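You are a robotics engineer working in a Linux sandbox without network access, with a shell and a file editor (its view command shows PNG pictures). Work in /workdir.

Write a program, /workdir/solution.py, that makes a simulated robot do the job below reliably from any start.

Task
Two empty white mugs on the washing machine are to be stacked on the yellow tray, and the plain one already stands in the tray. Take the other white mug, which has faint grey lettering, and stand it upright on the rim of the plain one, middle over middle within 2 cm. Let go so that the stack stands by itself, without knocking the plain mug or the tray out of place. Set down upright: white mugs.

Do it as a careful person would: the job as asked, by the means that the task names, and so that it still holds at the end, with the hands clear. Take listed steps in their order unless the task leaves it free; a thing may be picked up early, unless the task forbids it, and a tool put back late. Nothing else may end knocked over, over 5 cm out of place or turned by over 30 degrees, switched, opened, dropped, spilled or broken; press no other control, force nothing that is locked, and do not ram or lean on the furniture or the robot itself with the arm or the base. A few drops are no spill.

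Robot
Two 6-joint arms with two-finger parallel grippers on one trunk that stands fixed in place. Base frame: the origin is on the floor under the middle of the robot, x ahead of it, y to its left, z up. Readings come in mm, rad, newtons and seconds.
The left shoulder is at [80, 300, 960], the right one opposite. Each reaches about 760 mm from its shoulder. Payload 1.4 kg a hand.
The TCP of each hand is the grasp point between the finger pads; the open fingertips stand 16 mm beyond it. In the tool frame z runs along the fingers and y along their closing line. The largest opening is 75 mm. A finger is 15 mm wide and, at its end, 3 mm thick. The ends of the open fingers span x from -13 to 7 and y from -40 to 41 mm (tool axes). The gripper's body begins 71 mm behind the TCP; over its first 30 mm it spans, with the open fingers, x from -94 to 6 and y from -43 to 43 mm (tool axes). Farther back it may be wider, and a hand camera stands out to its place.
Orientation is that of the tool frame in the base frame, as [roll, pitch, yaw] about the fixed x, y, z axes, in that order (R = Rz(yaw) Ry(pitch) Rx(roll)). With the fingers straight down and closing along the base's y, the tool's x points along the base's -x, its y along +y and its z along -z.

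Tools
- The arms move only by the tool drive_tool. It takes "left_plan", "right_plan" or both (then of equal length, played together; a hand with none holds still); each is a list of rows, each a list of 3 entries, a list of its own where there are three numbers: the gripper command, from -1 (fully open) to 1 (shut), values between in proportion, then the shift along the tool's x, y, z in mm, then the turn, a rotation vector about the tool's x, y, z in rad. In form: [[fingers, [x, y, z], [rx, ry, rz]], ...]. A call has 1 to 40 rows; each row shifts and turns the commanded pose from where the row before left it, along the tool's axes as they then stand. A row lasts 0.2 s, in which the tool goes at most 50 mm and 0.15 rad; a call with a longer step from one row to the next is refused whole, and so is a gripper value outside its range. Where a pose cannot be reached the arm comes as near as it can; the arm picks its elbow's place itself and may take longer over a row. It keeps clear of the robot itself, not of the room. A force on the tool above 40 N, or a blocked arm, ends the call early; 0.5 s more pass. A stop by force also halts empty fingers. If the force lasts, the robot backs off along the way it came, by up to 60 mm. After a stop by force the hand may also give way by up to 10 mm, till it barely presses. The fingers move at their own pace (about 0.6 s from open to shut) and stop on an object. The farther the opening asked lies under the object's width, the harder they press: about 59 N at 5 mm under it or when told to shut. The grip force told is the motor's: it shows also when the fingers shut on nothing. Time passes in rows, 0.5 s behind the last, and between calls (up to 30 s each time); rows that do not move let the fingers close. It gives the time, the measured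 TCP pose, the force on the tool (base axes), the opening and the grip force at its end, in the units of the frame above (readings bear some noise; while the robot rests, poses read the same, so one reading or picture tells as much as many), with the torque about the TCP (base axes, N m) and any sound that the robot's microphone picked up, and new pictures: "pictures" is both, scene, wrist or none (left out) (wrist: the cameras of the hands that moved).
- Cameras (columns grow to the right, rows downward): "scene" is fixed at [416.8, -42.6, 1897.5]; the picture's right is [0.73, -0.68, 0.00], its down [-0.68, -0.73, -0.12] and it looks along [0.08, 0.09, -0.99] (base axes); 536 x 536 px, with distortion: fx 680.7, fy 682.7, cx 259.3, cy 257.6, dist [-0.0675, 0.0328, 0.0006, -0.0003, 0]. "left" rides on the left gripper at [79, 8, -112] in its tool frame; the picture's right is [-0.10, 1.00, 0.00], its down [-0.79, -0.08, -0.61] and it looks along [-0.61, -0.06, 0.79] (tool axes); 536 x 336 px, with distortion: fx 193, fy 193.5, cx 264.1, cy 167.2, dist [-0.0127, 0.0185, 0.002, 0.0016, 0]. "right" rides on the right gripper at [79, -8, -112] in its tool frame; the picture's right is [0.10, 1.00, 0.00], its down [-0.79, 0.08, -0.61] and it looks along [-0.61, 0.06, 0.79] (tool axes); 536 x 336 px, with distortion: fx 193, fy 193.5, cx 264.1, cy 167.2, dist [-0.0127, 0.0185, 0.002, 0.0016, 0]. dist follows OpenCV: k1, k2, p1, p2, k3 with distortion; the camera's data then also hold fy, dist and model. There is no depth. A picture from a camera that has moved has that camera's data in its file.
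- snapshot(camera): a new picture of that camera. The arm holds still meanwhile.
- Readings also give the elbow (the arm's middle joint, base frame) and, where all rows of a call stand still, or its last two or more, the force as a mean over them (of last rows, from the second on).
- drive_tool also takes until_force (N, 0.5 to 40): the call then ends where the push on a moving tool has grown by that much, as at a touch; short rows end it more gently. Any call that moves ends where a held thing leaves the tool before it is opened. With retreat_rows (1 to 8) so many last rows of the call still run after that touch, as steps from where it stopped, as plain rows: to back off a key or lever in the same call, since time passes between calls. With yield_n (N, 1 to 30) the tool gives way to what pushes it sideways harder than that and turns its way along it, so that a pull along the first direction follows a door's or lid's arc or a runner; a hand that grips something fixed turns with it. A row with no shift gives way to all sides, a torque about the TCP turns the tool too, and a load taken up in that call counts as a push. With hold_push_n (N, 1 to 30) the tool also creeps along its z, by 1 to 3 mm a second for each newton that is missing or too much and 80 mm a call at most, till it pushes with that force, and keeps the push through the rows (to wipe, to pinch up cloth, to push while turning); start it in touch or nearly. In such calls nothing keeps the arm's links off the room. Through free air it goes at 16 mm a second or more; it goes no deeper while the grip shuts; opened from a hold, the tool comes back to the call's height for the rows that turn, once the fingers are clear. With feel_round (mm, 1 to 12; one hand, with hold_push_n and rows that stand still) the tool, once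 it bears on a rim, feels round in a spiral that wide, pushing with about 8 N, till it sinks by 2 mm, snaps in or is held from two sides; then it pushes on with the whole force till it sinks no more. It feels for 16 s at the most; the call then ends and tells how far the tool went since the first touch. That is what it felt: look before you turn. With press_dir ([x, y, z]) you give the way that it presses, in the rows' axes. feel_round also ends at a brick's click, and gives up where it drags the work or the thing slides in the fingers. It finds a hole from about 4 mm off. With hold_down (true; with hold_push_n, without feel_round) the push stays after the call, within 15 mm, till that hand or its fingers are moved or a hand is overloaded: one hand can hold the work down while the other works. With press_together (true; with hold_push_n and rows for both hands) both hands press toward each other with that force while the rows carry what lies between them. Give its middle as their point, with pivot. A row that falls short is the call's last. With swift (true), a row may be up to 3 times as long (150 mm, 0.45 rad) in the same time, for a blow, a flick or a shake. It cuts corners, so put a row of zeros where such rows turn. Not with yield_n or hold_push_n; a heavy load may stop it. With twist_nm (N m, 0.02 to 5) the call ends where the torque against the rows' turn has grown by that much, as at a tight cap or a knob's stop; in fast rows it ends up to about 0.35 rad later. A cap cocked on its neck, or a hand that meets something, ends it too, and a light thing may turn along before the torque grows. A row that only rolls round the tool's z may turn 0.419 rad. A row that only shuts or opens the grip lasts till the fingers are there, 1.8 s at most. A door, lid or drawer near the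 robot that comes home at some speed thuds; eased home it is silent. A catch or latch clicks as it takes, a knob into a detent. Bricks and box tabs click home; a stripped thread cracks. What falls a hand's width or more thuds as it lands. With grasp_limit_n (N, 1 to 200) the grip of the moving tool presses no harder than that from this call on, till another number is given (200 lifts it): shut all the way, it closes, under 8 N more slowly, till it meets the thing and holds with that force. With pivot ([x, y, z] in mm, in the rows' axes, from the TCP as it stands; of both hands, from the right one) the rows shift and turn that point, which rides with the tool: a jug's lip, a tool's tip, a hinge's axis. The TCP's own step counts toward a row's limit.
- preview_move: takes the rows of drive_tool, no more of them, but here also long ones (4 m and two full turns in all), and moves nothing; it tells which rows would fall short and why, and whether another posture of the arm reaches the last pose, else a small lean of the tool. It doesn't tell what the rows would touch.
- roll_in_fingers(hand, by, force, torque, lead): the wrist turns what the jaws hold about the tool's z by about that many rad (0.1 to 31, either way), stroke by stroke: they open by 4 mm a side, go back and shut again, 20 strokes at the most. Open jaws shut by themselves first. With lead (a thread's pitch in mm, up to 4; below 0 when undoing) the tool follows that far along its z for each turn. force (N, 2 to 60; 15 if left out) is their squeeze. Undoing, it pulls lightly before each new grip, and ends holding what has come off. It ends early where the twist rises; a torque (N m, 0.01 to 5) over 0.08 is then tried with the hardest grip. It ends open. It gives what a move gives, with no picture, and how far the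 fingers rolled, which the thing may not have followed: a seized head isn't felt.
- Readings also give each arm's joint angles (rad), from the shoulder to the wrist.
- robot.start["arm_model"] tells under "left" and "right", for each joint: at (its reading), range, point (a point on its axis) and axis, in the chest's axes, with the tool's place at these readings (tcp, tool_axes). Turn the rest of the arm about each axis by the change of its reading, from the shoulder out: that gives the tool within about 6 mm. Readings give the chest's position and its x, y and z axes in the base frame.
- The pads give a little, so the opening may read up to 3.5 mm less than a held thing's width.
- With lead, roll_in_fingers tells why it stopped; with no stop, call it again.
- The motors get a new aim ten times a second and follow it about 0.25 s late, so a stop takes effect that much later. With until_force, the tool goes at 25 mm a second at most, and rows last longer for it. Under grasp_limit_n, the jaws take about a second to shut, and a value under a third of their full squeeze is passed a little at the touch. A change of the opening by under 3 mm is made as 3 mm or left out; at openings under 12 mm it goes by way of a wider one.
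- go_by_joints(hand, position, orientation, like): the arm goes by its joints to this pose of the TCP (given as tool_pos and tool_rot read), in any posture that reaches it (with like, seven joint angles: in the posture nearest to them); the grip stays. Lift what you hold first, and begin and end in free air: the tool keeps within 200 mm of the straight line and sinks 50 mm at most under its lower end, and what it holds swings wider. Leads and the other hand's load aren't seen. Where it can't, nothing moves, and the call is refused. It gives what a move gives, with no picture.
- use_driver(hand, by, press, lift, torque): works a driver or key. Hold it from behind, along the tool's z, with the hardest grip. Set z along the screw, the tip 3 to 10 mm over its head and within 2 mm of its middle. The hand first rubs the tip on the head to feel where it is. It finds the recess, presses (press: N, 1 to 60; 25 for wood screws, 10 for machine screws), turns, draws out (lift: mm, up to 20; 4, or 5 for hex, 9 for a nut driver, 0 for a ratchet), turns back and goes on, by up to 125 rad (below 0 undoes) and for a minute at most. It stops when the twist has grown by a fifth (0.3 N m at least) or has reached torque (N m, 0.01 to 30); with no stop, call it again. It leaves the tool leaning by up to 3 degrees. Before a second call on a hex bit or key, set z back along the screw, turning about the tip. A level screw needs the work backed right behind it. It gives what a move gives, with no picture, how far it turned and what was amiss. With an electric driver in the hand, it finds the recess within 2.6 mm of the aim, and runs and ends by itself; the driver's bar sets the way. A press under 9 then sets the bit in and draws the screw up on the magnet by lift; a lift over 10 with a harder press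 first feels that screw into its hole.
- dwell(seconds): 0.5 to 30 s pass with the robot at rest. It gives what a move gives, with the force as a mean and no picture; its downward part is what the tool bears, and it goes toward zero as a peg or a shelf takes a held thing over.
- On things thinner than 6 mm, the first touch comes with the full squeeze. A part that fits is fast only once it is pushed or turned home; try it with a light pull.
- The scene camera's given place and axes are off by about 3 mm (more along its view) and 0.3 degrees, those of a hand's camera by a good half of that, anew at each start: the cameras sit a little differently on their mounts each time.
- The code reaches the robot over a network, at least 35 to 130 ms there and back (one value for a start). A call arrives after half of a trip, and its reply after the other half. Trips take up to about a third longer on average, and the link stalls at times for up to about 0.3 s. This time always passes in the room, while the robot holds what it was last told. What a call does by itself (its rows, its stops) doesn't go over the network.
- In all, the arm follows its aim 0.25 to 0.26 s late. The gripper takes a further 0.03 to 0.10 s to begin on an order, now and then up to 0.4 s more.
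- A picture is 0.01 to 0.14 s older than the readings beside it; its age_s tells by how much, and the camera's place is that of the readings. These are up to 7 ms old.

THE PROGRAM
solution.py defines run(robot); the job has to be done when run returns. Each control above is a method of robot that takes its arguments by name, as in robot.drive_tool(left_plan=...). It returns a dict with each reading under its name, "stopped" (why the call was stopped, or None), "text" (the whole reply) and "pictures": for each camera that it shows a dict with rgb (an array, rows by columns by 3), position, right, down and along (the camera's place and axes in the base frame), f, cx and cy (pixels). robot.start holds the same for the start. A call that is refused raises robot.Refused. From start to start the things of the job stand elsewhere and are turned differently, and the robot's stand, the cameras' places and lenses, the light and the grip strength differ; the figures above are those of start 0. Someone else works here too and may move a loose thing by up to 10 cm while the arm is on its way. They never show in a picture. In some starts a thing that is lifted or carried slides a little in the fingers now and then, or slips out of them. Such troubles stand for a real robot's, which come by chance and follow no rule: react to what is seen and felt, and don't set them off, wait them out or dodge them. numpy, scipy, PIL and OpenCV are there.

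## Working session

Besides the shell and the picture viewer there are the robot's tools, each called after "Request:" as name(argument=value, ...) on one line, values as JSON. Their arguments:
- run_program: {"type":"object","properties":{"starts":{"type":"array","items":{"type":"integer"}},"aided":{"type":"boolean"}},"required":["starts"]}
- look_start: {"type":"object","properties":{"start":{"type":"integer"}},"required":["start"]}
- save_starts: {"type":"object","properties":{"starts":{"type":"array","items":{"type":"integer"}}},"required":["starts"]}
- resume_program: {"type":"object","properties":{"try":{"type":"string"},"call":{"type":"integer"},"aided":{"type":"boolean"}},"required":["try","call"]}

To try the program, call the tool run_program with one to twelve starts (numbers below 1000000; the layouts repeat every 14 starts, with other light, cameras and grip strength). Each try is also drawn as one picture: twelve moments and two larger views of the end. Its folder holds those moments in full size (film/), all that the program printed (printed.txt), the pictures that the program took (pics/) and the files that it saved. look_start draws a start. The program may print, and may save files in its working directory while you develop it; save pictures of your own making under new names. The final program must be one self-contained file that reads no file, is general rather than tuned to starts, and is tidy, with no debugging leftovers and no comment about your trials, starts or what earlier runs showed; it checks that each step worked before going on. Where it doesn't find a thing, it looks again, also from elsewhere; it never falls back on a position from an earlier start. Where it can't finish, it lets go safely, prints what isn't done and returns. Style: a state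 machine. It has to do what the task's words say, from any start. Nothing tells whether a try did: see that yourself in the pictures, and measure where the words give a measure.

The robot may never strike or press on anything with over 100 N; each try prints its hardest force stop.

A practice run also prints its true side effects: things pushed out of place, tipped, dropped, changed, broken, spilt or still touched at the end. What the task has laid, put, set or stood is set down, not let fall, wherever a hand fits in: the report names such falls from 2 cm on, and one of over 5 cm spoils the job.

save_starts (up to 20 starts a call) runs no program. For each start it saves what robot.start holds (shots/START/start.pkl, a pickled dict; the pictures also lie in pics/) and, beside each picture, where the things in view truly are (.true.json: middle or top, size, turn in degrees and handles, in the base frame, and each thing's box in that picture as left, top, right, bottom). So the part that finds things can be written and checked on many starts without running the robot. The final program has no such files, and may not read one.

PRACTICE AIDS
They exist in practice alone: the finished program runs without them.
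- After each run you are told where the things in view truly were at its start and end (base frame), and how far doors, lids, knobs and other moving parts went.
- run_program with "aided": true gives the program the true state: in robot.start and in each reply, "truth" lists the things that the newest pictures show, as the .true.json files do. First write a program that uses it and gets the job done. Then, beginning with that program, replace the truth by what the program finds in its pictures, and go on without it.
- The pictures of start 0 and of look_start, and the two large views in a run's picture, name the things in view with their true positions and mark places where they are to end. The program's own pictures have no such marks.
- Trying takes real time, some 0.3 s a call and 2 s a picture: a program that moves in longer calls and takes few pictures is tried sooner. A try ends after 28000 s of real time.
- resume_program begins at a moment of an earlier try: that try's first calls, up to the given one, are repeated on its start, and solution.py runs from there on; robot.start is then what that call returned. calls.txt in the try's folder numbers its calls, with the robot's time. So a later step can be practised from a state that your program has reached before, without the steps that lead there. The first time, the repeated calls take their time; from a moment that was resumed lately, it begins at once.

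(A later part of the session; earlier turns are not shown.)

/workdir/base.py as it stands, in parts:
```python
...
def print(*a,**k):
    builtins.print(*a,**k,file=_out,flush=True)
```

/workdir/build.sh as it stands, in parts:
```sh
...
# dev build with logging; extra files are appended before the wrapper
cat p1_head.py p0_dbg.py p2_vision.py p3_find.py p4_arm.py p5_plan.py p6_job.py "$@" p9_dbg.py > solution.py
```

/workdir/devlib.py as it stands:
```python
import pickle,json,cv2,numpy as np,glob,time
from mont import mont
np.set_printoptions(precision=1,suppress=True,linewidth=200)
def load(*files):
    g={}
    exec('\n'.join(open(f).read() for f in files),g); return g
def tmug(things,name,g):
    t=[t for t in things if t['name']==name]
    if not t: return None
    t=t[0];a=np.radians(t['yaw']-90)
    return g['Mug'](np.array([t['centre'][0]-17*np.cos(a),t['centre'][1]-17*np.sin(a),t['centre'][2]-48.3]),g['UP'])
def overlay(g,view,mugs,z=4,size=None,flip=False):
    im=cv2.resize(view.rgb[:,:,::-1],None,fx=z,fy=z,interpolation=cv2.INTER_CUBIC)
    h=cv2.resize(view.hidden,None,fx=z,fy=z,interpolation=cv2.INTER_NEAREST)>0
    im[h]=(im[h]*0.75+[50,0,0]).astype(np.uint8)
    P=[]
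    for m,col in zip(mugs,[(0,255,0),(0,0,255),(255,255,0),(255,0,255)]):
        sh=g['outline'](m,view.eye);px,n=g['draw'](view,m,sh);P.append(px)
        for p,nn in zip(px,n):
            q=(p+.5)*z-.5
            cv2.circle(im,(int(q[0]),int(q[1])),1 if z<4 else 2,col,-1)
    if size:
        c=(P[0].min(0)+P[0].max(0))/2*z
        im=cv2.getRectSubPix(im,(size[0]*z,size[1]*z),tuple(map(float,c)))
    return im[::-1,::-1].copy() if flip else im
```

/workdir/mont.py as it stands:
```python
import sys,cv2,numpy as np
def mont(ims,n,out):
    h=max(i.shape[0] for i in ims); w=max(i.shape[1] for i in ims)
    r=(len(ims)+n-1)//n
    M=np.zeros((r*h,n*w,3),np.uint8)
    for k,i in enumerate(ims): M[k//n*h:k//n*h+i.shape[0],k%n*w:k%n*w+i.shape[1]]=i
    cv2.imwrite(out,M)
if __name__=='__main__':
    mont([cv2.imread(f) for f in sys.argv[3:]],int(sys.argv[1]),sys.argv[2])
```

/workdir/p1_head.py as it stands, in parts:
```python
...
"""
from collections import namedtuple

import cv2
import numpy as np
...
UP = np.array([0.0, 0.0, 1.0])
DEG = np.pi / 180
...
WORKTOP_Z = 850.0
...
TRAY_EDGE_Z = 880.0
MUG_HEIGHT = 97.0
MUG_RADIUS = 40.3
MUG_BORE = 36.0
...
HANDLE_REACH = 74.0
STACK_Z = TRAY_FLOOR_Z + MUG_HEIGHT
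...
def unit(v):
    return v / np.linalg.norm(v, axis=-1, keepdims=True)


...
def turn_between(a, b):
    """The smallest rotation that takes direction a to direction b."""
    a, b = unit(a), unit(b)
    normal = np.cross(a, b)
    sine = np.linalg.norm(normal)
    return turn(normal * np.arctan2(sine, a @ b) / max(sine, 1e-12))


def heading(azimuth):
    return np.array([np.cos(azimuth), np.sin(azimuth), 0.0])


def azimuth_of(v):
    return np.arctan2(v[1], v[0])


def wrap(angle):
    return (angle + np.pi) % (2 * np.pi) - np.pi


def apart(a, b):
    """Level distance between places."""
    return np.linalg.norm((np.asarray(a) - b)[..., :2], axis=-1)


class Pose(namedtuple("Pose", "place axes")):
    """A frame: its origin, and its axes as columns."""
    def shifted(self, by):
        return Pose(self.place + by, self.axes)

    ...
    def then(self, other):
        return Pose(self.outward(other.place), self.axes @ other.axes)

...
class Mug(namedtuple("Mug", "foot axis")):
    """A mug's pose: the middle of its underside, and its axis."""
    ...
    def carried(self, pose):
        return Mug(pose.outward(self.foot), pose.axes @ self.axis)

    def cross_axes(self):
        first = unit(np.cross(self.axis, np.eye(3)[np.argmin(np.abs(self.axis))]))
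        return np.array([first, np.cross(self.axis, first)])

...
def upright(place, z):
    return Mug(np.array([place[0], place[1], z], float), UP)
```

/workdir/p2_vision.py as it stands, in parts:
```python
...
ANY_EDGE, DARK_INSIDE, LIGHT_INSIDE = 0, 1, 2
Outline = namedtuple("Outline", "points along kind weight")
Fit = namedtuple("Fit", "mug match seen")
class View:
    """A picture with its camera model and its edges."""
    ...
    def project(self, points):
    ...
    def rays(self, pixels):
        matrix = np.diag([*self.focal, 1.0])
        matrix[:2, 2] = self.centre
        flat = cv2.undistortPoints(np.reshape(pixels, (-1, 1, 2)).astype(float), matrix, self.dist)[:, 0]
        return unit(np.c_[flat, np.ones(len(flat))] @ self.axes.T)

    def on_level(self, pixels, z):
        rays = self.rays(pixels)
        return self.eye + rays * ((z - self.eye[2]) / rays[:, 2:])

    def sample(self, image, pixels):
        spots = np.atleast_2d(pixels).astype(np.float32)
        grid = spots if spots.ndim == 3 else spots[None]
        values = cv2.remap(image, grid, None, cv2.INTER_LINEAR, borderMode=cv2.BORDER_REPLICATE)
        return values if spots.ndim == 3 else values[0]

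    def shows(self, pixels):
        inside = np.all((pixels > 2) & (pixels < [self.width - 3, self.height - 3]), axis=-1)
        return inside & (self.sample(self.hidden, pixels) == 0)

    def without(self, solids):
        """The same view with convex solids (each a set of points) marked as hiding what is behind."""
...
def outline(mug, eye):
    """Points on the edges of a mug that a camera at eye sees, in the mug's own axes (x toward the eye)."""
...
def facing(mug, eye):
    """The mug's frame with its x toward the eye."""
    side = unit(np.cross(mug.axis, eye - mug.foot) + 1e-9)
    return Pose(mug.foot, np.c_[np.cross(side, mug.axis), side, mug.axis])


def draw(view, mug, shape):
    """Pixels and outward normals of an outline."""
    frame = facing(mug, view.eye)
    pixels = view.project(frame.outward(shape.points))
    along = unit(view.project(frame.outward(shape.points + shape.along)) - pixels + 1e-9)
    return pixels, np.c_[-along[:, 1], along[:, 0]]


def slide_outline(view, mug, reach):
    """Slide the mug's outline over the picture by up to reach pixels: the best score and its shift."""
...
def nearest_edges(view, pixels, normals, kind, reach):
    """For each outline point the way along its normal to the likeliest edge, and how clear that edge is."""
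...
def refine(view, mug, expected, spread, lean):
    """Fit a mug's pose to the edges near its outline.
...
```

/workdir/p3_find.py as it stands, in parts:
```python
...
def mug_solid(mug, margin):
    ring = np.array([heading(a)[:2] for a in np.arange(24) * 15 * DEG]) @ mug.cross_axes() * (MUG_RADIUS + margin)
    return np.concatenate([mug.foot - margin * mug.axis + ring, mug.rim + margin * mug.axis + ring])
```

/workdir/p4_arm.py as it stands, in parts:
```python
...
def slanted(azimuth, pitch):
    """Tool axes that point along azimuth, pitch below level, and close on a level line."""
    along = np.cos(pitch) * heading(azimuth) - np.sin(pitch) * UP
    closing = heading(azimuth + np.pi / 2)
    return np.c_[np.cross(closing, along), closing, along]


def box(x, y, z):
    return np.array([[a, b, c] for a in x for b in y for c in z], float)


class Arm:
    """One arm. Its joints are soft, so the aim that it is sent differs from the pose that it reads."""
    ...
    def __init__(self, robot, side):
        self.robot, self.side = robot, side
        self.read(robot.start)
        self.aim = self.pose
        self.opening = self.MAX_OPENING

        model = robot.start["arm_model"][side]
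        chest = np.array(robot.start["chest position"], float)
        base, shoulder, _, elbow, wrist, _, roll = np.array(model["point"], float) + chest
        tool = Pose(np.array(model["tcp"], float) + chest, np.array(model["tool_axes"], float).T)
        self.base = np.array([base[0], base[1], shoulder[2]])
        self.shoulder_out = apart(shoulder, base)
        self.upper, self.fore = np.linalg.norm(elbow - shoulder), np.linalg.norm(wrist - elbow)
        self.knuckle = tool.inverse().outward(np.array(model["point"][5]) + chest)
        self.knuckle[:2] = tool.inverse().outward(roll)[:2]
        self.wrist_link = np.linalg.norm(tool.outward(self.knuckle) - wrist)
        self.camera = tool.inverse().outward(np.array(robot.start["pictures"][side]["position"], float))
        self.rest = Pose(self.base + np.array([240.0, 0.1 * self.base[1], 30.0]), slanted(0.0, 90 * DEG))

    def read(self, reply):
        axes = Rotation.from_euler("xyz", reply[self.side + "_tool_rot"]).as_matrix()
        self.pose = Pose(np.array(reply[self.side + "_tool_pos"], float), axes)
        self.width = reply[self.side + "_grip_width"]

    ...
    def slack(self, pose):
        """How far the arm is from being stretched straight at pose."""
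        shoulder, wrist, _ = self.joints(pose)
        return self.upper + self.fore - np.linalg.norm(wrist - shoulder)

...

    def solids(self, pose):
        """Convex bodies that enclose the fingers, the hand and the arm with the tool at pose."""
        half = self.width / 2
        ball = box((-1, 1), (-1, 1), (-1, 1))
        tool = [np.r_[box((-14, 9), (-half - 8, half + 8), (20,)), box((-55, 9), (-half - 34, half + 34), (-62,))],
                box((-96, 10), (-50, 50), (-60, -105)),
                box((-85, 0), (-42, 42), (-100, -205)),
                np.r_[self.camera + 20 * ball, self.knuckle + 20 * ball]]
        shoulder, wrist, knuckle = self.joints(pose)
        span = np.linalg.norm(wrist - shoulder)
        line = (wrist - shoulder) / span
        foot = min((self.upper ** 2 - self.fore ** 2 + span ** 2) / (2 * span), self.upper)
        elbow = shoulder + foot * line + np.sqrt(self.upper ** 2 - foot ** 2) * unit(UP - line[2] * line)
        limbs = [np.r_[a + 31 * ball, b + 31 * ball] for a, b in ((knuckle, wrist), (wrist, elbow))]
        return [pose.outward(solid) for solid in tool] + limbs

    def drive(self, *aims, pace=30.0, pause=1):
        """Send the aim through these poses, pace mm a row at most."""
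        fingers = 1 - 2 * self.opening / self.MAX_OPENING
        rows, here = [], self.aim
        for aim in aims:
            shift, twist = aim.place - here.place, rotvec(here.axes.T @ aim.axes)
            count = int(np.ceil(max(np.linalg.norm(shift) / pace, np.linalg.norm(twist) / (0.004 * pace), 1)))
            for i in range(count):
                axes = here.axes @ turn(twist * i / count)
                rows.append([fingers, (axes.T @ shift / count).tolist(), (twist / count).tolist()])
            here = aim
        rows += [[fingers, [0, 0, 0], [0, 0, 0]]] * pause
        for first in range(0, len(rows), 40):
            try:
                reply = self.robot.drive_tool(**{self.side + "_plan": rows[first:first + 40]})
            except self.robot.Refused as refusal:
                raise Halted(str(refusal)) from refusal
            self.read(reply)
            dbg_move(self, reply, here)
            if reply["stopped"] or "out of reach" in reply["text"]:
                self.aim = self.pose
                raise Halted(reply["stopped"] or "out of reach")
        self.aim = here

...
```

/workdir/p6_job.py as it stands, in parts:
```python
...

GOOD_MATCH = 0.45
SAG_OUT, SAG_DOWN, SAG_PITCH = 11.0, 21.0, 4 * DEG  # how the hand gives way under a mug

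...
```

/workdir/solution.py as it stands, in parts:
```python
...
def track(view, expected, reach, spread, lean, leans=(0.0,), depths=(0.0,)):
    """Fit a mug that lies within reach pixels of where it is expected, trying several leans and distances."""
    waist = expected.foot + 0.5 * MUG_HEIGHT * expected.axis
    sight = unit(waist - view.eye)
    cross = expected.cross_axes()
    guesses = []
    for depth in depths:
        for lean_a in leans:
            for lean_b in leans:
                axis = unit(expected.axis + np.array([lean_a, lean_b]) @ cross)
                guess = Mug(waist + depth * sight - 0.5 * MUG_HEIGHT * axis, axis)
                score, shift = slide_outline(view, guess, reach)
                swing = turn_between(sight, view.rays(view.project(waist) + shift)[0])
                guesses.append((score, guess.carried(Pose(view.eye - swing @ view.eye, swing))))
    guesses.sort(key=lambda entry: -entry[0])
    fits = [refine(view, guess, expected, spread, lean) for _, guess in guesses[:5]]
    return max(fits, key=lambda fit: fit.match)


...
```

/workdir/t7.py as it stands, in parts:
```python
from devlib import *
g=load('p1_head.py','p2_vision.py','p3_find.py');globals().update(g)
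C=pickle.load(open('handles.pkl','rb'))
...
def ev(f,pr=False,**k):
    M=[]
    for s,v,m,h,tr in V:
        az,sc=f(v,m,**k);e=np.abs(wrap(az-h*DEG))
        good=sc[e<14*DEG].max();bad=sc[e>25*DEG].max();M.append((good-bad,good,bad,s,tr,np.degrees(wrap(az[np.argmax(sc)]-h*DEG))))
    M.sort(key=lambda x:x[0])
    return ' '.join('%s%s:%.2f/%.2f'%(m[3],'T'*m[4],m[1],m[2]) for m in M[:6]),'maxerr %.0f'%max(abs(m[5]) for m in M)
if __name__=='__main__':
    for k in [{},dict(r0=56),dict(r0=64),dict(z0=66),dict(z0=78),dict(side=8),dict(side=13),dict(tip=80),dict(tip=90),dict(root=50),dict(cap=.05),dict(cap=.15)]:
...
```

```bash
cd /workdir; cat > t8.py <<'E'
from t7 import *
def corner(view,mug,r0=62,z0=66,sig=3.0,gr=1.5,tone=0):
    az=np.arange(120)*3*DEG
    out=np.array([heading(a) for a in az])
    v=view.without([mug_solid(mug,3.0)])
    n=np.sqrt(view.energy+(gr*view.grain)**2)
    free=(v.hidden==0)
    gx,gy=view.gx[...,0]/n*free,view.gy[...,0]/n*free
    a,b,c=(cv2.GaussianBlur(x.astype(np.float32),(0,0),sig) for x in(gx*gx,gx*gy,gy*gy))
    low=(a+c)/2-np.sqrt((a-c)**2/4+b*b)
    return az,view.sample(low,view.project(mug.foot+r0*out+z0*UP))
def edges(view,mug,pen=1.0,half=5):
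    bow=np.linspace(-0.6,1.25,12)
    radius,z=MUG_RADIUS+4+29*np.cos(bow),50+33*np.sin(bow)
    v=view.without([mug_solid(mug,1.0)]);az=np.arange(120)*3*DEG;S=[]
    def line(a,radius,z,side):
        px=v.project(mug.foot+np.outer(radius,heading(a))+np.outer(z,UP)+side*heading(a+np.pi/2))
        al=np.gradient(px,axis=0);n=unit(np.c_[-al[:,1],al[:,0]]+1e-9)
        o,c=nearest_edges(v,px,n,np.full(len(z),ANY_EDGE),2)
        return c*np.exp(-(o/1.5)**2)*v.shows(px)
    for a in az:
        e=[line(a,radius,z,s) for s in(-half,half)]
        far=np.mean([line(a,np.linspace(84,100,5),np.full(5,66.),s).mean() for s in(-half,half)])
        S.append(np.sqrt((e[0]+.05)*(e[1]+.05)).mean()*(1-pen*far))
    S=np.array(S);return az,(S+.5*(np.roll(S,1)+np.roll(S,-1)))/2
def both(view,mug,**k):
    az,a=corner(view,mug,**k);return az,np.sqrt(np.maximum(a,0)*edges(view,mug)[1])
import t7
def ev2(f,**k):
    M=[]
    for s,v,m,h,tr in V:
        if tr: continue
        az,sc=f(v,m,**k);e=np.abs(wrap(az-h*DEG))
        good=sc[e<14*DEG].max();bad=sc[e>25*DEG].max();M.append((good/bad,good,bad,s,np.degrees(wrap(az[np.argmax(sc)]-h*DEG))))
    M.sort(key=lambda x:x[0])
    return ' '.join('%s:%.2f'%(m[3],m[0]) for m in M[:8]),'maxerr %.0f'%max(abs(m[4]) for m in M)
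if __name__=='__main__':
    for k in [{},dict(r0=58),dict(r0=66),dict(z0=74),dict(sig=2),dict(sig=4),dict(gr=.7),dict(gr=3)]:
        print('corner',k,*ev2(corner,**k))
    for k in [dict(pen=0),dict(pen=1)]: print('edges',k,*ev2(edges,**k))
    print('both',*ev2(both))
E
python3 t8.py
```

```text
corner {} 1:0.50 12:0.84 2:0.92 6:1.07 13:1.27 10:1.47 7:1.71 19:1.81 maxerr 147
corner {'r0': 58} 1:0.28 2:0.44 6:0.79 12:1.04 7:1.34 10:1.43 006_start5:1.44 006_start5:1.53 maxerr 126
corner {'r0': 66} 1:0.49 13:0.73 12:0.92 2:1.01 6:1.04 19:1.31 10:1.40 16:1.55 maxerr 150
corner {'z0': 74} 1:0.45 12:0.65 13:0.82 6:0.99 2:1.26 19:1.34 10:1.58 16:1.68 maxerr 147
corner {'sig': 2} 1:0.53 12:0.76 2:1.00 10:1.28 7:1.36 6:1.42 13:1.79 19:1.83 maxerr 153
corner {'sig': 4} 1:0.49 12:0.78 2:0.79 6:0.82 13:1.07 10:1.66 16:1.81 7:1.85 maxerr 150
corner {'gr': 0.7} 12:0.64 1:0.67 2:0.92 10:1.06 6:1.08 13:1.39 16:1.49 19:1.56 maxerr 147
corner {'gr': 3} 1:0.31 2:0.89 6:0.92 13:1.02 12:1.17 7:1.78 19:2.16 10:2.57 maxerr 153
edges {'pen': 0} 6:0.84 007_start5:1.05 3:1.10 1:1.11 2:1.12 10:1.12 006_start5:1.22 16:1.24 maxerr 132
edges {'pen': 1} 6:0.93 3:1.15 10:1.17 006_start5:1.22 007_start5:1.23 16:1.24 006_start5:1.24 1:1.31 maxerr 132
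both 1:0.94 6:1.24 13:1.29 2:1.32 7:1.44 10:1.55 12:1.61 19:1.75 maxerr 153
```

```bash
cd /workdir; cat > t9.py <<'E'
from t8 import *
def corner2(view,mug,r0=62,z0=68,sig=2.5,gr=1.5,dark=.45,tint=.12,er=5,w=0):
    az=np.arange(120)*3*DEG
    out=np.array([heading(a) for a in az])
    v=view.without([mug_solid(mug,3.0)])
    rim=np.median(view.sample(view.smooth,view.project(mug.rim+38*out)),axis=0)
    rel=view.smooth/rim
    white=(rel.min(axis=2)>dark)&(np.ptp(rel,axis=2)<tint*rel.mean(axis=2))
    free=(v.hidden==0)&(cv2.erode(white.astype(np.uint8),np.ones((er,er)))>0)
    n=np.sqrt(view.energy+(gr*view.grain)**2)
    gx,gy=view.gx[...,0]/n*free,view.gy[...,0]/n*free
    a,b,c=(cv2.GaussianBlur(x.astype(np.float32),(0,0),sig) for x in(gx*gx,gx*gy,gy*gy))
    low=(a+c)/2-np.sqrt((a-c)**2/4+b*b)
    return az,view.sample(low,view.project(mug.foot+r0*out+z0*UP))+1e-4
def both2(view,mug,**k):
    az,a=corner2(view,mug,**k);return az,a*edges(view,mug)[1]
for k in [{},dict(dark=.35),dict(dark=.55),dict(tint=.2),dict(tint=.3),dict(er=3),dict(er=7),dict(gr=3),dict(r0=58),dict(r0=66),dict(z0=76),dict(z0=60),dict(sig=2),dict(sig=3.5)]:
    print('corner',k,*ev2(corner2,**k))
print('both',*ev2(both2,tint=.2))
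E
python3 t9.py
```

```text
corner {} 12:0.71 10:1.46 7:1.62 1:1.84 18:2.31 2:2.54 17:3.01 4:3.07 maxerr 147
corner {'dark': 0.35} 12:0.71 10:1.46 7:1.69 13:1.81 1:1.84 18:2.28 2:2.49 4:2.80 maxerr 147
corner {'dark': 0.55} 12:0.57 10:1.36 7:1.68 1:1.84 18:2.36 17:2.72 007_start5:3.02 007_start8:3.11 maxerr 147
corner {'tint': 0.2} 12:0.71 1:1.05 10:1.46 7:1.60 18:2.31 2:2.44 17:3.01 4:3.04 maxerr 147
corner {'tint': 0.3} 12:0.71 1:1.05 10:1.46 7:1.60 19:1.91 18:2.31 2:2.44 6:2.50 maxerr 147
corner {'er': 3} 12:0.71 1:1.02 10:1.46 2:1.52 7:1.63 13:2.06 18:2.27 19:2.70 maxerr 147
corner {'er': 7} 12:0.71 10:1.46 7:1.81 17:3.06 18:3.11 1:3.15 007_start8:3.15 007_start8:3.20 maxerr 147
corner {'gr': 3} 12:1.13 1:1.47 7:1.65 10:2.37 2:2.86 4:3.18 18:3.19 5:4.02 maxerr 9
corner {'r0': 58} 1:0.72 12:1.22 7:1.44 006_start5:1.62 10:1.65 15:1.71 006_start5:1.86 2:2.12 maxerr 147
corner {'r0': 66} 12:0.86 10:1.27 2:1.51 1:1.65 007_start8:2.09 17:2.18 3:2.36 9:2.39 maxerr 150
corner {'z0': 76} 12:0.51 10:1.44 7:1.78 1:1.89 17:2.38 18:2.40 007_start8:2.62 13:2.72 maxerr 147
corner {'z0': 60} 2:0.79 1:0.88 12:1.17 7:1.28 10:1.36 18:2.23 3:2.79 007_start8:2.83 maxerr 147
corner {'sig': 2} 12:0.60 7:1.32 10:1.39 1:1.52 18:2.20 2:2.67 4:2.67 007_start8:3.24 maxerr 147
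corner {'sig': 3.5} 12:0.79 10:1.63 7:2.19 17:2.20 2:2.28 1:2.35 5:2.41 006_start5:2.52 maxerr 150
both 7:1.85 12:2.21 10:2.38 1:2.42 007_start5:4.17 13:4.49 006_start5:4.60 2:4.66 maxerr 6
```

```bash
cd /workdir; for s in 6 5; do grep -B4 -A1 'REP shut\|REP moved\|REP lift' runs/007_start$s/out.txt | grep '   mv\|REP shut' | cut -c1-125 | head -20; echo; done; cut -c1-125 runs/004_start12/out.txt | grep -i 'mv\|lag' | head -30
```

```text
   mv r 18.2 [ 528.4 -220.7  946.1] lag [-1.1  1.1 -5.8] [ 0.2  0.7 -0.3] F [ 0.6 -0.1  2.8] w 9.6 slack 201  
REP shut w 9.6 rim [-9.8 31.9 16.8] lean [-0.4 -1.3] True
   mv r 20.4 [ 525.8 -220.9  954.5] lag [12.5  0.9 31.8] [ 0.2 -5.3  0. ] F [ 1.1 -0.4 -5. ] w 9.6 slack 185  
   mv r 22.5 [ 527.  -221.5  969. ] lag [11.4  1.7 17.3] [ 0.4 -3.4  0. ] F [-5.3 -0.5 -4.2] w 9.6 slack 185  
   mv r 25.1 [ 527.6 -221.9  946.1] lag [-0.1  2.1 -5.8] [0.5 0.3 0.1] F [-0.9 -0.4  2.1] w 9.6 slack 201  
   mv r 42.5 [ 525.2 -226.2  948.1] lag [-0.5  3.4 -6.5] [ 0.3  0.5 -0.1] F [ 0.7 -0.4  3.5] w 5.2 slack 163  
REP shut w 5.2 rim [-4.8 35.  12.9] lean [-0.7 -1.4] True
   mv r 44.8 [ 523.7 -226.1  959.3] lag [12.   3.1 28.3] [ 0.4 -4.8  0.1] F [-3.8 -0.5 -6.6] w 5.2 slack 146  
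   mv r 47.0 [ 525.4 -225.7  972. ] lag [10.3  3.  15.6] [ 0.5 -2.9  0.2] F [-4.5  0.  -4.6] w 5.2 slack 146  
   mv r 49.8 [ 523.3 -225.5  947.9] lag [ 1.3  2.4 -6.3] [0.7 0.  0.2] F [-2.1 -1.2  2.6] w 5.2 slack 163  
   mv r 68.8 [ 523.1 -221.7  957.9] lag [ 0.4 -2.1 -2.6] [-0.6  0.5 -0.2] F [-2.7 -0.4 -0.1] w 5.5 slack 190  
REP shut w 5.5 rim [-4.2 34.7  5.2] lean [-2.6 -0.2] True
   mv r 71.2 [ 522.8 -223.9  971.5] lag [12.1  0.  29.8] [-0.2 -5.5 -0.2] F [ 0.1  0.6 -6.2] w 5.2 slack 172  
   mv r 73.3 [ 522.9 -225.9  983.9] lag [12.3  2.  17.4] [ 0.2 -3.9 -0.1] F [-4.4 -0.5 -4.1] w 5.2 slack 172  
   mv r 76.0 [ 522.5 -225.2  959.4] lag [ 1.6  1.2 -4.1] [-0.  -0.   0.1] F [-0.1 -1.4 -1.5] w 5.2 slack 190  
   mv r 95.4 [ 530.1 -231.6  936.1] lag [-0.8  0.2 -7.3] [ 0.2  0.8 -0. ] F [-1.5 -0.2  1.3] w 5.5 slack 107  
REP shut w 5.5 rim [-2.8 34.7 22.2] lean [ 0.3 -3. ] True
   mv r 97.8 [ 530.6 -230.6  955.2] lag [ 9.6 -0.8 19.6] [ 0.3 -3.5 -0. ] F [-0.9  0.  -5. ] w 5.5 slack 91  
   mv r 100.0 [ 529.7 -232.9  964.3] lag [10.8  1.4 10.5] [ 0.5 -2.3 -0. ] F [-5.5  0.3 -4.5] w 5.5 slack 91  
   mv r 102.9 [ 528.6 -233.6  935.8] lag [ 1.   1.9 -7. ] [0.8 0.3 0.1] F [-4.2 -0.4  0.6] w 5.5 slack 107  

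   mv r 24.3 [ 465.7 -106.7  943.9] lag [0.9 0.3 6.1] [-0.2 -0.8  0.3] F [ 1.6  0.3 -0.1] w 6.7 slack 175  
REP shut w 6.7 rim [-3.3 36.2 12.8] lean [-0.8  0.3] True
   mv r 26.5 [ 466.7 -107.9  968.5] lag [11.5  1.9 27.5] [ 0.5 -4.8  0.3] F [-0.2 -0.1 -5.3] w 5.8 slack 156  
   mv r 28.5 [ 465.8 -107.8  978.5] lag [12.3  1.4 17.5] [ 0.7 -3.5  0.3] F [-4.3 -0.4 -4.4] w 5.8 slack 156  
   mv r 31.3 [ 462.  -108.8  947.2] lag [5.1 0.6 2.8] [ 0.5 -1.4 -0. ] F [-1.   0.4 -0.2] w 5.8 slack 175  
   mv r 49.0 [ 470.6 -102.8  950.2] lag [-0.1  0.9 -3.9] [ 0.5  0.5 -0. ] F [-0.3 -0.7  2.8] w 7.2 slack 213  
REP shut w 7.2 rim [-2.1 36.6  7.5] lean [ 0.3 -0.5] True
   mv r 51.1 [ 469.2 -104.1  960.8] lag [12.7  1.5 31.5] [ 0.5 -5.4  0.3] F [-0.6 -1.6 -6.2] w 7.2 slack 195  
   mv r 53.1 [ 469.9 -105.8  972.7] lag [12.8  3.3 19.6] [ 0.8 -3.9  0.4] F [-5.2  0.4 -3. ] w 6.7 slack 195  
   mv r 55.7 [ 471.4 -104.7  952.3] lag [-0.   2.9 -6. ] [0.7 0.3 0.4] F [-0.2 -0.5  3.3] w 6.7 slack 213  
   mv r 75.3 [479.4 -98.  932.3] lag [-1.4  1.5 -6. ] [0.7 0.9 0.1] F [ 0.1 -1.4  2.2] w 5.5 slack 110  
REP shut w 5.5 rim [-2.1 35.6 22.3] lean [ 0.  -2.7] True
   mv r 77.7 [480.4 -98.3 952.2] lag [ 8.8  2.3 20.1] [ 0.7 -3.4  0.2] F [-0.   0.1 -5. ] w 4.8 slack 94  
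   mv r 79.8 [481.6 -98.  962.5] lag [7.6 2.5 9.8] [ 0.7 -1.9 -0.1] F [-5.5  0.4 -3.9] w 4.8 slack 94  
   mv r 82.6 [479.3 -98.2 933.9] lag [-1.2  1.6 -7.6] [0.7 0.8 0. ] F [-4.5 -1.2  1.1] w 4.8 slack 110  
```

```bash
cd /workdir; cp p3_find.py old_p3.py; cp p6_job.py old_p6.py; cp p5_plan.py old_p5.py
cat > p3_find.py <<'E'


def find_standing(view, z, middle, radius, spread=0.3, lean=0.002):
    """Mugs that stand at height z (good to spread and lean) within about radius of middle, the clearest first."""
    cell = 60.0
    steps = np.arange(-(radius // cell), radius // cell + 1) * cell
    found = []
    for dx in steps:
        for dy in steps:
            guess = upright(middle + np.array([dx, dy, 0]), z)
            waist = guess.foot + 0.5 * MUG_HEIGHT * UP
            reach = int(0.75 * cell * view.focal[0] / np.linalg.norm(waist - view.eye))
            score, shift = slide_outline(view, guess, min(reach, View.BORDER))
            if score > 0.3:
                found.append((score, swung(view, guess, shift) if spread > 1 else
                              upright(view.on_level(view.project(waist) + shift, waist[2])[0], z)))
    fits = []
    for _, guess in sorted(found, key=lambda entry: -entry[0])[:14]:
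        if all(apart(guess.foot, fit.mug.foot) > 4 for fit in fits):
            fits.append(refine(view, guess, guess, (20, 20, spread), lean))
    mugs = []
    for fit in sorted(fits, key=lambda fit: -fit.match):
        alone = all(apart(fit.mug.foot, other.foot) > 1.8 * MUG_RADIUS for other in mugs)
        if fit.match > GOOD_MATCH and alone and looks_like_mug(view, fit.mug):
            mugs.append(fit.mug)
    return mugs


def swung(view, mug, shift):
    """The mug turned about the camera so that its image moves by shift."""
    waist = mug.foot + 0.5 * MUG_HEIGHT * mug.axis
    swing = turn_between(waist - view.eye, view.rays(view.project(waist) + shift)[0])
    return mug.carried(Pose(view.eye - swing @ view.eye, swing))


def track(view, expected, reach, spread, lean, leans=(0.0,), depths=(0.0,)):
    """Fit a mug that lies within reach pixels of where it is expected, trying several leans and distances."""
    waist = expected.foot + 0.5 * MUG_HEIGHT * expected.axis
    sight = unit(waist - view.eye)
    cross = expected.cross_axes()
    guesses = []
    for depth, lean_a, lean_b in product(depths, leans, leans):
        axis = unit(expected.axis + np.array([lean_a, lean_b]) @ cross)
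        guess = Mug(waist + depth * sight - 0.5 * MUG_HEIGHT * axis, axis)
        score, shift = slide_outline(view, guess, reach)
        guesses.append((score, swung(view, guess, shift)))
    guesses.sort(key=lambda entry: -entry[0])
    fits = [refine(view, guess, expected, spread, lean) for _, guess in guesses[:5]]
    return max(fits, key=lambda fit: fit.match)


def looks_like_mug(view, mug):
    """Whether the rim is pale and, where the camera looks in deep enough, the inside much darker."""
    frame = facing(mug, view.eye)
    rim = view.project(frame.outward(0.5 * (MUG_RADIUS + MUG_BORE) * circle(24) + MUG_HEIGHT * UP))
    bore = view.project(frame.outward(box((20, 26), (-10, 0, 10), (MUG_HEIGHT,))))
    rim = rim[view.shows(rim)]
    if len(rim) < 6:
        return False
    pale = np.median(view.sample(view.light, rim))
    shallow = unit(view.eye - mug.rim)[2] < 0.85
    return pale > 0.42 and (shallow or view.sample(view.light, bore).min() < 0.65 * pale)


def yellow_share(view, points):
    """The share of these points at which the picture shows the tray's colour."""
    red, green, blue = view.sample(view.smooth, view.project(points)).T
    return np.mean((blue < 0.5 * green) & (green > 0.62 * red) & (green < 1.1 * red) & (red > 0.2))


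def tray_round(view, mug):
    return yellow_share(view, mug.foot + 62 * circle(36))


def handle_direction(view, mug):
    """The azimuth of a standing mug's handle: a white thing beside it with two parallel edges that soon end."""
    outward = circle(120)
    clear = view.without([mug_solid(mug, 1.0)])

    def edge(out, radius, z, side):
        pixels = view.project(mug.foot + np.outer(radius, out) + np.outer(z, mug.axis) + side * np.cross(UP, out))
        along = np.gradient(pixels, axis=0)
        normals = unit(np.c_[-along[:, 1], along[:, 0]] + 1e-9)
        offsets, clarity = nearest_edges(view, pixels, normals, np.full(len(z), ANY_EDGE), 2)
        return clarity * np.exp(-(offsets / 1.5) ** 2) * clear.shows(pixels)

    bow = np.linspace(-0.6, 1.25, 12)
    edges = []
    for out in outward:
        left, right = (edge(out, MUG_RADIUS + 4 + 29 * np.cos(bow), 50 + 33 * np.sin(bow), side) for side in (-5, 5))
        beyond = [edge(out, HANDLE_REACH + np.linspace(10, 26, 5), np.full(5, 66.0), side) for side in (-5, 5)]
        edges.append(np.sqrt((left + 0.05) * (right + 0.05)).mean() * (1 - np.mean(beyond)))
    edges = 2 * np.array(edges) + np.roll(edges, 1) + np.roll(edges, -1)

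    tone = view.smooth / np.median(view.sample(view.smooth, view.project(mug.rim + 38 * outward)), axis=0)
    white = (tone.min(axis=2) > 0.45) & (np.ptp(tone, axis=2) < 0.14 * tone.mean(axis=2))
    usable = cv2.erode(white.astype(np.uint8), np.ones((5, 5))) * (view.without([mug_solid(mug, 3.0)]).hidden == 0)
    gain = usable / np.sqrt(view.energy + (2 * view.grain) ** 2)
    gx, gy = view.gx[..., 0] * gain, view.gy[..., 0] * gain
    xx, xy, yy = (cv2.GaussianBlur(part.astype(np.float32), (0, 0), 2.5) for part in (gx * gx, gx * gy, gy * gy))
    corners = (xx + yy) / 2 - np.hypot((xx - yy) / 2, xy)
    corners = view.sample(corners, view.project(mug.foot + 62 * outward + 68 * mug.axis))
    return azimuth_of(outward[np.argmax(edges * (corners + 1e-4))])


def mug_solid(mug, margin):
    ring = circle(24)[:, :2] @ mug.cross_axes() * (MUG_RADIUS + margin)
    return np.concatenate([mug.foot - margin * mug.axis + ring, mug.rim + margin * mug.axis + ring])
E
python3 - <<'E'
s=open('p1_head.py').read()
s=s.replace("from collections import namedtuple\n","from collections import namedtuple\nfrom itertools import product\n")
s=s.replace('''def azimuth_of(v):''','''def circle(count):
    return np.array([heading(2 * np.pi * i / count) for i in range(count)])


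def box(x, y, z):
    return np.array(list(product(x, y, z)), float)


def azimuth_of(v):''')
open('p1_head.py','w').write(s)
s=open('p2_vision.py').read()
s=s.replace('''Outline = namedtuple''','''GOOD_MATCH = 0.45
Outline = namedtuple''')
open('p2_vision.py','w').write(s)
s=open('p4_arm.py').read()
s=s.replace('''def box(x, y, z):
    return np.array([[a, b, c] for a in x for b in y for c in z], float)


''','')
s=s.replace("np.array([240.0, 0.1 * self.base[1], 30.0]), slanted(0.0, 90 * DEG))","np.array([250.0, 0.1 * self.base[1], 45.0]), slanted(0.0, 75 * DEG))")
s=s.replace("            count = int(np.ceil(max(np.linalg.norm(shift) / pace, np.linalg.norm(twist) / (0.004 * pace), 1)))",
"            count = int(np.ceil(max(np.linalg.norm(shift) / pace, np.linalg.norm(twist) / (0.0035 * pace), 1)))")
open('p4_arm.py','w').write(s)
E
cat > p5_plan.py <<'E'


# ---------------------------------------------------------------- planning

# side +1: the hand is left of the mug; pick and place are the hand's azimuths.
Grip = namedtuple("Grip", "arm side pitch pick place cost")
PITCHES = np.array([56, 50, 46, 42, 39, 36, 33, 30]) * DEG
PINCH_CHORD = 41.0  # a finger that spans more of the round wall wedges the mug out
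PINCH_OPENING = 44.0
CLEARANCE = 30.0
SPARE_PITCH = 7 * DEG  # reach kept in hand for righting a mug that has slid


def pinch_pose(mug, azimuth, side, pitch):
    """The tool's pose for pinching a mug's wall where the wall runs along azimuth."""
    ahead = 16 * np.cos(pitch) + 7.5 * np.sin(pitch)
    depth = min((PINCH_CHORD - ahead - 7 / np.sin(pitch)) * np.tan(pitch), 20.0)
    behind = depth / np.tan(pitch) + 7 / np.sin(pitch)
    place = (0.5 * (behind - ahead) * heading(azimuth) - depth * UP
             + side * 0.5 * (MUG_RADIUS + MUG_BORE - 2) * heading(azimuth + np.pi / 2))
    return Pose(mug.rim, turn_between(UP, mug.axis)).then(Pose(place, slanted(azimuth, pitch)))


def pinch_azimuths(arm, mug, side, pitch, spare, plain):
    """The azimuths from which the arm reaches a mug clear of the plain one, each with its skew from the arm."""
    straight = azimuth_of(mug.foot - arm.base) + side * MUG_RADIUS / apart(mug.foot, arm.base)
    for skew in np.array([0, -10, 10, -20, 20, -30, 30]) * DEG:
        pose = pinch_pose(mug, straight + skew, side, pitch)
        steeper = pinch_pose(mug, straight + skew, side, pitch + spare)
        parts = np.array([pose.place, pose.outward(arm.camera)])
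        clear = (parts[:, 2] > STACK_Z + 40) | (apart(parts, plain.foot) > HANDLE_REACH + 20)
        if clear.all() and arm.slack(steeper.shifted((CLEARANCE + 5) * UP)) >= 12:
            yield straight + skew, abs(skew)


def choose_grip(arms, scene, mug, handle, goal, plain, turned, spare):
    """The best way to take the mug to goal with one hand, or None.

    Steep pinches hold best. Beyond that, the scene camera should see the mug at goal,
    and the mug should end turned about as it was at first (it is turned by `turned` now).
    """
    over_goal = upright(goal.foot, goal.foot[2] + CLEARANCE)
    pixels = draw(scene, over_goal, outline(over_goal, scene.eye))[0]
    grips = []
    for arm, side, pitch in product(arms, (1, -1), PITCHES):
        picks = [(azimuth, skew) for azimuth, skew in pinch_azimuths(arm, mug, side, pitch, 0, plain)
                 if abs(wrap(azimuth + side * np.pi / 2 - handle)) > 52 * DEG]
        if not picks:
            continue
        for place, place_skew in pinch_azimuths(arm, goal, side, pitch, spare, plain):
            seen = scene.without(arm.solids(pinch_pose(over_goal, place, side, pitch), 7)).shows(pixels).mean()
            for pick, pick_skew in picks:
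                twist = max(abs(wrap(turned + place - pick)) - 25 * DEG, 0)
                cost = (-pitch + 0.08 * (pick_skew + place_skew) + 0.15 * twist) / DEG + 60 * max(0.55 - seen, 0)
                grips.append(Grip(arm, side, pitch, pick, place, cost))
    return min(grips, key=lambda grip: grip.cost, default=None)


def free_spots(scene, mug, handle, plain):
    """Places on the worktop between the two mugs at which a mug stands clear of the tray."""
    way = heading(azimuth_of(plain.foot - mug.foot))
    footprint = np.r_[(MUG_RADIUS + 28) * circle(24), [(HANDLE_REACH + 15) * heading(handle)]]
    for distance in np.arange(40, apart(mug.foot, plain.foot), 20):
        spot = upright(mug.foot + distance * way, WORKTOP_Z)
        if yellow_share(scene, upright(spot.foot, TRAY_EDGE_Z).foot + footprint) > 0:
            return
        yield spot


def plan_move(arms, scene, mug, handle, plain, turned):
    """The next goal for the mug and the grip for it (None if there is none).

    The goal is the plain mug's rim, or a place on the worktop from which that is better reached.
    """
    stack = upright(plain.foot, STACK_Z)
    direct = choose_grip(arms, scene, mug, handle, stack, plain, turned, SPARE_PITCH)
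    if direct and direct.pitch > 35 * DEG:
        return stack, direct
    onward = [(choose_grip(arms, scene, spot, handle, stack, plain, turned, SPARE_PITCH), spot)
              for spot in free_spots(scene, mug, handle, plain)]
    better = [(grip.cost, spot) for grip, spot in onward if grip and (not direct or grip.cost < direct.cost - 4)]
    for _, spot in sorted(better, key=lambda entry: entry[0]):
        grip = choose_grip(arms, scene, mug, handle, spot, plain, turned, 0)
        if grip:
            return spot, grip
    return stack, direct or choose_grip(arms, scene, mug, handle, stack, plain, turned, 0)
E
python3 - <<'E'
s=open('p4_arm.py').read()
s=s.replace('''    def solids(self, pose):
        """Convex bodies that enclose the fingers, the hand and the arm with the tool at pose."""
        half = self.width / 2
''','''    def solids(self, pose, width):
        """Convex bodies that enclose the fingers, the hand and the arm with the tool at pose."""
        half = width / 2
''')
open('p4_arm.py','w').write(s)
E
cat > t5.py <<'E'
from devlib import *
g=load('p1_head.py','p2_vision.py','p3_find.py','p4_arm.py','p5_plan.py');globals().update(g)
class R: pass
def desc(G,v,goal):
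    if not G: return None
    o=upright(goal.foot,goal.foot[2]+30);px=draw(v,o,outline(o,v.eye))[0]
    seen=v.without(G.arm.solids(pinch_pose(o,G.place,G.side,G.pitch),7)).shows(px).mean()
    return '%s %+d %s cost %.0f seen %.2f'%(G.arm.side,G.side,np.degrees([G.pitch,G.pick,G.place]).round(),G.cost,seen)
for s in range(20):
    r=R();r.start=d=pickle.load(open(f'shots/{s}/start.pkl','rb'));T=json.load(open(f'shots/{s}/pics/000_scene.true.json'))['things']
    arms=[Arm(r,'left'),Arm(r,'right')]
    v=View(d['pictures']['scene']);m=upright(tmug(T,'wrapped mug blank',g).foot,850);p=upright(tmug(T,'plain mug',g).foot,854)
    t0=time.process_time()
    goal,G=plan_move(arms,v,m,0,p,0);out=[goal.foot,desc(G,v,goal),round(time.process_time()-t0,1)]
    if goal.foot[2]<900:
        t=G.place-G.pick;goal2,G=plan_move(arms,v,goal,t,p,t);out+=['->',goal2.foot,desc(G,v,goal2)]
    print(s,m.foot[:2],*out)
E
python3 t5.py
```

```text
0 [565. -97.] [600. 130. 951.] left +1 [ 36. -25.  -3.] cost -34 seen 0.54 0.2
1 [ 467. -225.] [ 477.8 -125.6  850. ] right -1 [56.  5. 18.] cost -56 seen 0.56 1.2 -> [500.  80. 951.] left +1 [ 50. -22. -22.] cost -48 seen 0.66
2 [ 545. -200.] [528.8 -81.1 850. ] right -1 [56.  7. 31.] cost -55 seen 0.56 1.2 -> [500. 130. 951.] left +1 [ 46.  -5. -16.] cost -44 seen 0.67
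3 [574. -67.] [550. 130. 951.] left +1 [ 42. -22. -25.] cost -37 seen 0.50 0.2
4 [ 382. -141.] [500. 130. 951.] left +1 [ 56. -20.   4.] cost -50 seen 0.52 0.2
5 [ 463. -152.] [500. 130. 951.] left +1 [ 46. -34. -26.] cost -44 seen 0.56 0.2
6 [ 518. -192.] [511.3 -72.2 850. ] right -1 [56.  8. 22.] cost -56 seen 0.64 1.2 -> [500. 130. 951.] left +1 [ 50. -16. -26.] cost -48 seen 0.56
7 [ 363. -169.] [500.  80. 951.] left +1 [ 50. -33. -22.] cost -45 seen 0.49 0.2
8 [ 529. -137.] [550.  80. 951.] left +1 [ 39. -29. -30.] cost -35 seen 0.51 0.2
9 [525. -67.] [500. 130. 951.] left +1 [ 50. -34. -36.] cost -44 seen 0.48 0.2
10 [ 448.  -190.3] [550.  80. 951.] left +1 [ 39. -38. -30.] cost -37 seen 0.57 0.2
11 [555. -87.] [600. 180. 951.] left +1 [ 36. -34. -18.] cost -31 seen 0.49 0.2
12 [491. -48.] [500. 130. 951.] left +1 [ 56. -25.   4.] cost -53 seen 0.56 0.2
13 [ 402. -178.] [500.  80. 951.] left +1 [ 50. -30. -22.] cost -46 seen 0.50 0.2
14 [565. -97.] [600. 130. 951.] left +1 [ 36. -25.  -3.] cost -34 seen 0.65 0.1
15 [ 467. -225.] [ 477.8 -125.6  850. ] right -1 [56.  5. 18.] cost -45 seen 0.37 1.2 -> [500.  80. 951.] left +1 [ 50. -22. -22.] cost -48 seen 0.55
16 [ 545. -200.] [526.1 -61.3 850. ] right -1 [56.  7. 23.] cost -51 seen 0.47 1.5 -> [500. 130. 951.] left +1 [ 50. -14. -16.] cost -40 seen 0.41
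17 [574. -67.] [550. 130. 951.] left +1 [ 42. -22. -15.] cost -40 seen 0.53 0.2
18 [ 382. -141.] [500. 130. 951.] left +1 [ 56. -20.   4.] cost -52 seen 0.59 0.2
19 [ 463. -152.] [500. 130. 951.] left +1 [ 46. -34. -46.] cost -42 seen 0.54 0.2
```

Request:
save_starts(starts=[20,21,22,23,24,25,26,27,28,29,30,31,32,33,34,35,36,37,38,39])

```text
shots/20: start.pkl, pics/000_scene.true.json, pics/000_right.true.json, pics/000_left.true.json
shots/21: start.pkl, pics/000_scene.true.json, pics/000_right.true.json, pics/000_left.true.json
shots/22: start.pkl, pics/000_scene.true.json, pics/000_right.true.json, pics/000_left.true.json
shots/23: start.pkl, pics/000_scene.true.json, pics/000_right.true.json, pics/000_left.true.json
shots/24: start.pkl, pics/000_scene.true.json, pics/000_right.true.json, pics/000_left.true.json
shots/25: start.pkl, pics/000_scene.true.json, pics/000_right.true.json, pics/000_left.true.json
shots/26: start.pkl, pics/000_scene.true.json, pics/000_right.true.json, pics/000_left.true.json
shots/27: start.pkl, pics/000_scene.true.json, pics/000_right.true.json, pics/000_left.true.json
shots/28: start.pkl, pics/000_scene.true.json, pics/000_right.true.json, pics/000_left.true.json
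shots/29: start.pkl, pics/000_scene.true.json, pics/000_right.true.json, pics/000_left.true.json
shots/30: start.pkl, pics/000_scene.true.json, pics/000_right.true.json, pics/000_left.true.json
shots/31: start.pkl, pics/000_scene.true.json, pics/000_right.true.json, pics/000_left.true.json
shots/32: start.pkl, pics/000_scene.true.json, pics/000_right.true.json, pics/000_left.true.json
shots/33: start.pkl, pics/000_scene.true.json, pics/000_right.true.json, pics/000_left.true.json
shots/34: start.pkl, pics/000_scene.true.json, pics/000_right.true.json, pics/000_left.true.json
shots/35: start.pkl, pics/000_scene.true.json, pics/000_right.true.json, pics/000_left.true.json
shots/36: start.pkl, pics/000_scene.true.json, pics/000_right.true.json, pics/000_left.true.json
shots/37: start.pkl, pics/000_scene.true.json, pics/000_right.true.json, pics/000_left.true.json
shots/38: start.pkl, pics/000_scene.true.json, pics/000_right.true.json, pics/000_left.true.json
shots/39: start.pkl, pics/000_scene.true.json, pics/000_right.true.json, pics/000_left.true.json
```

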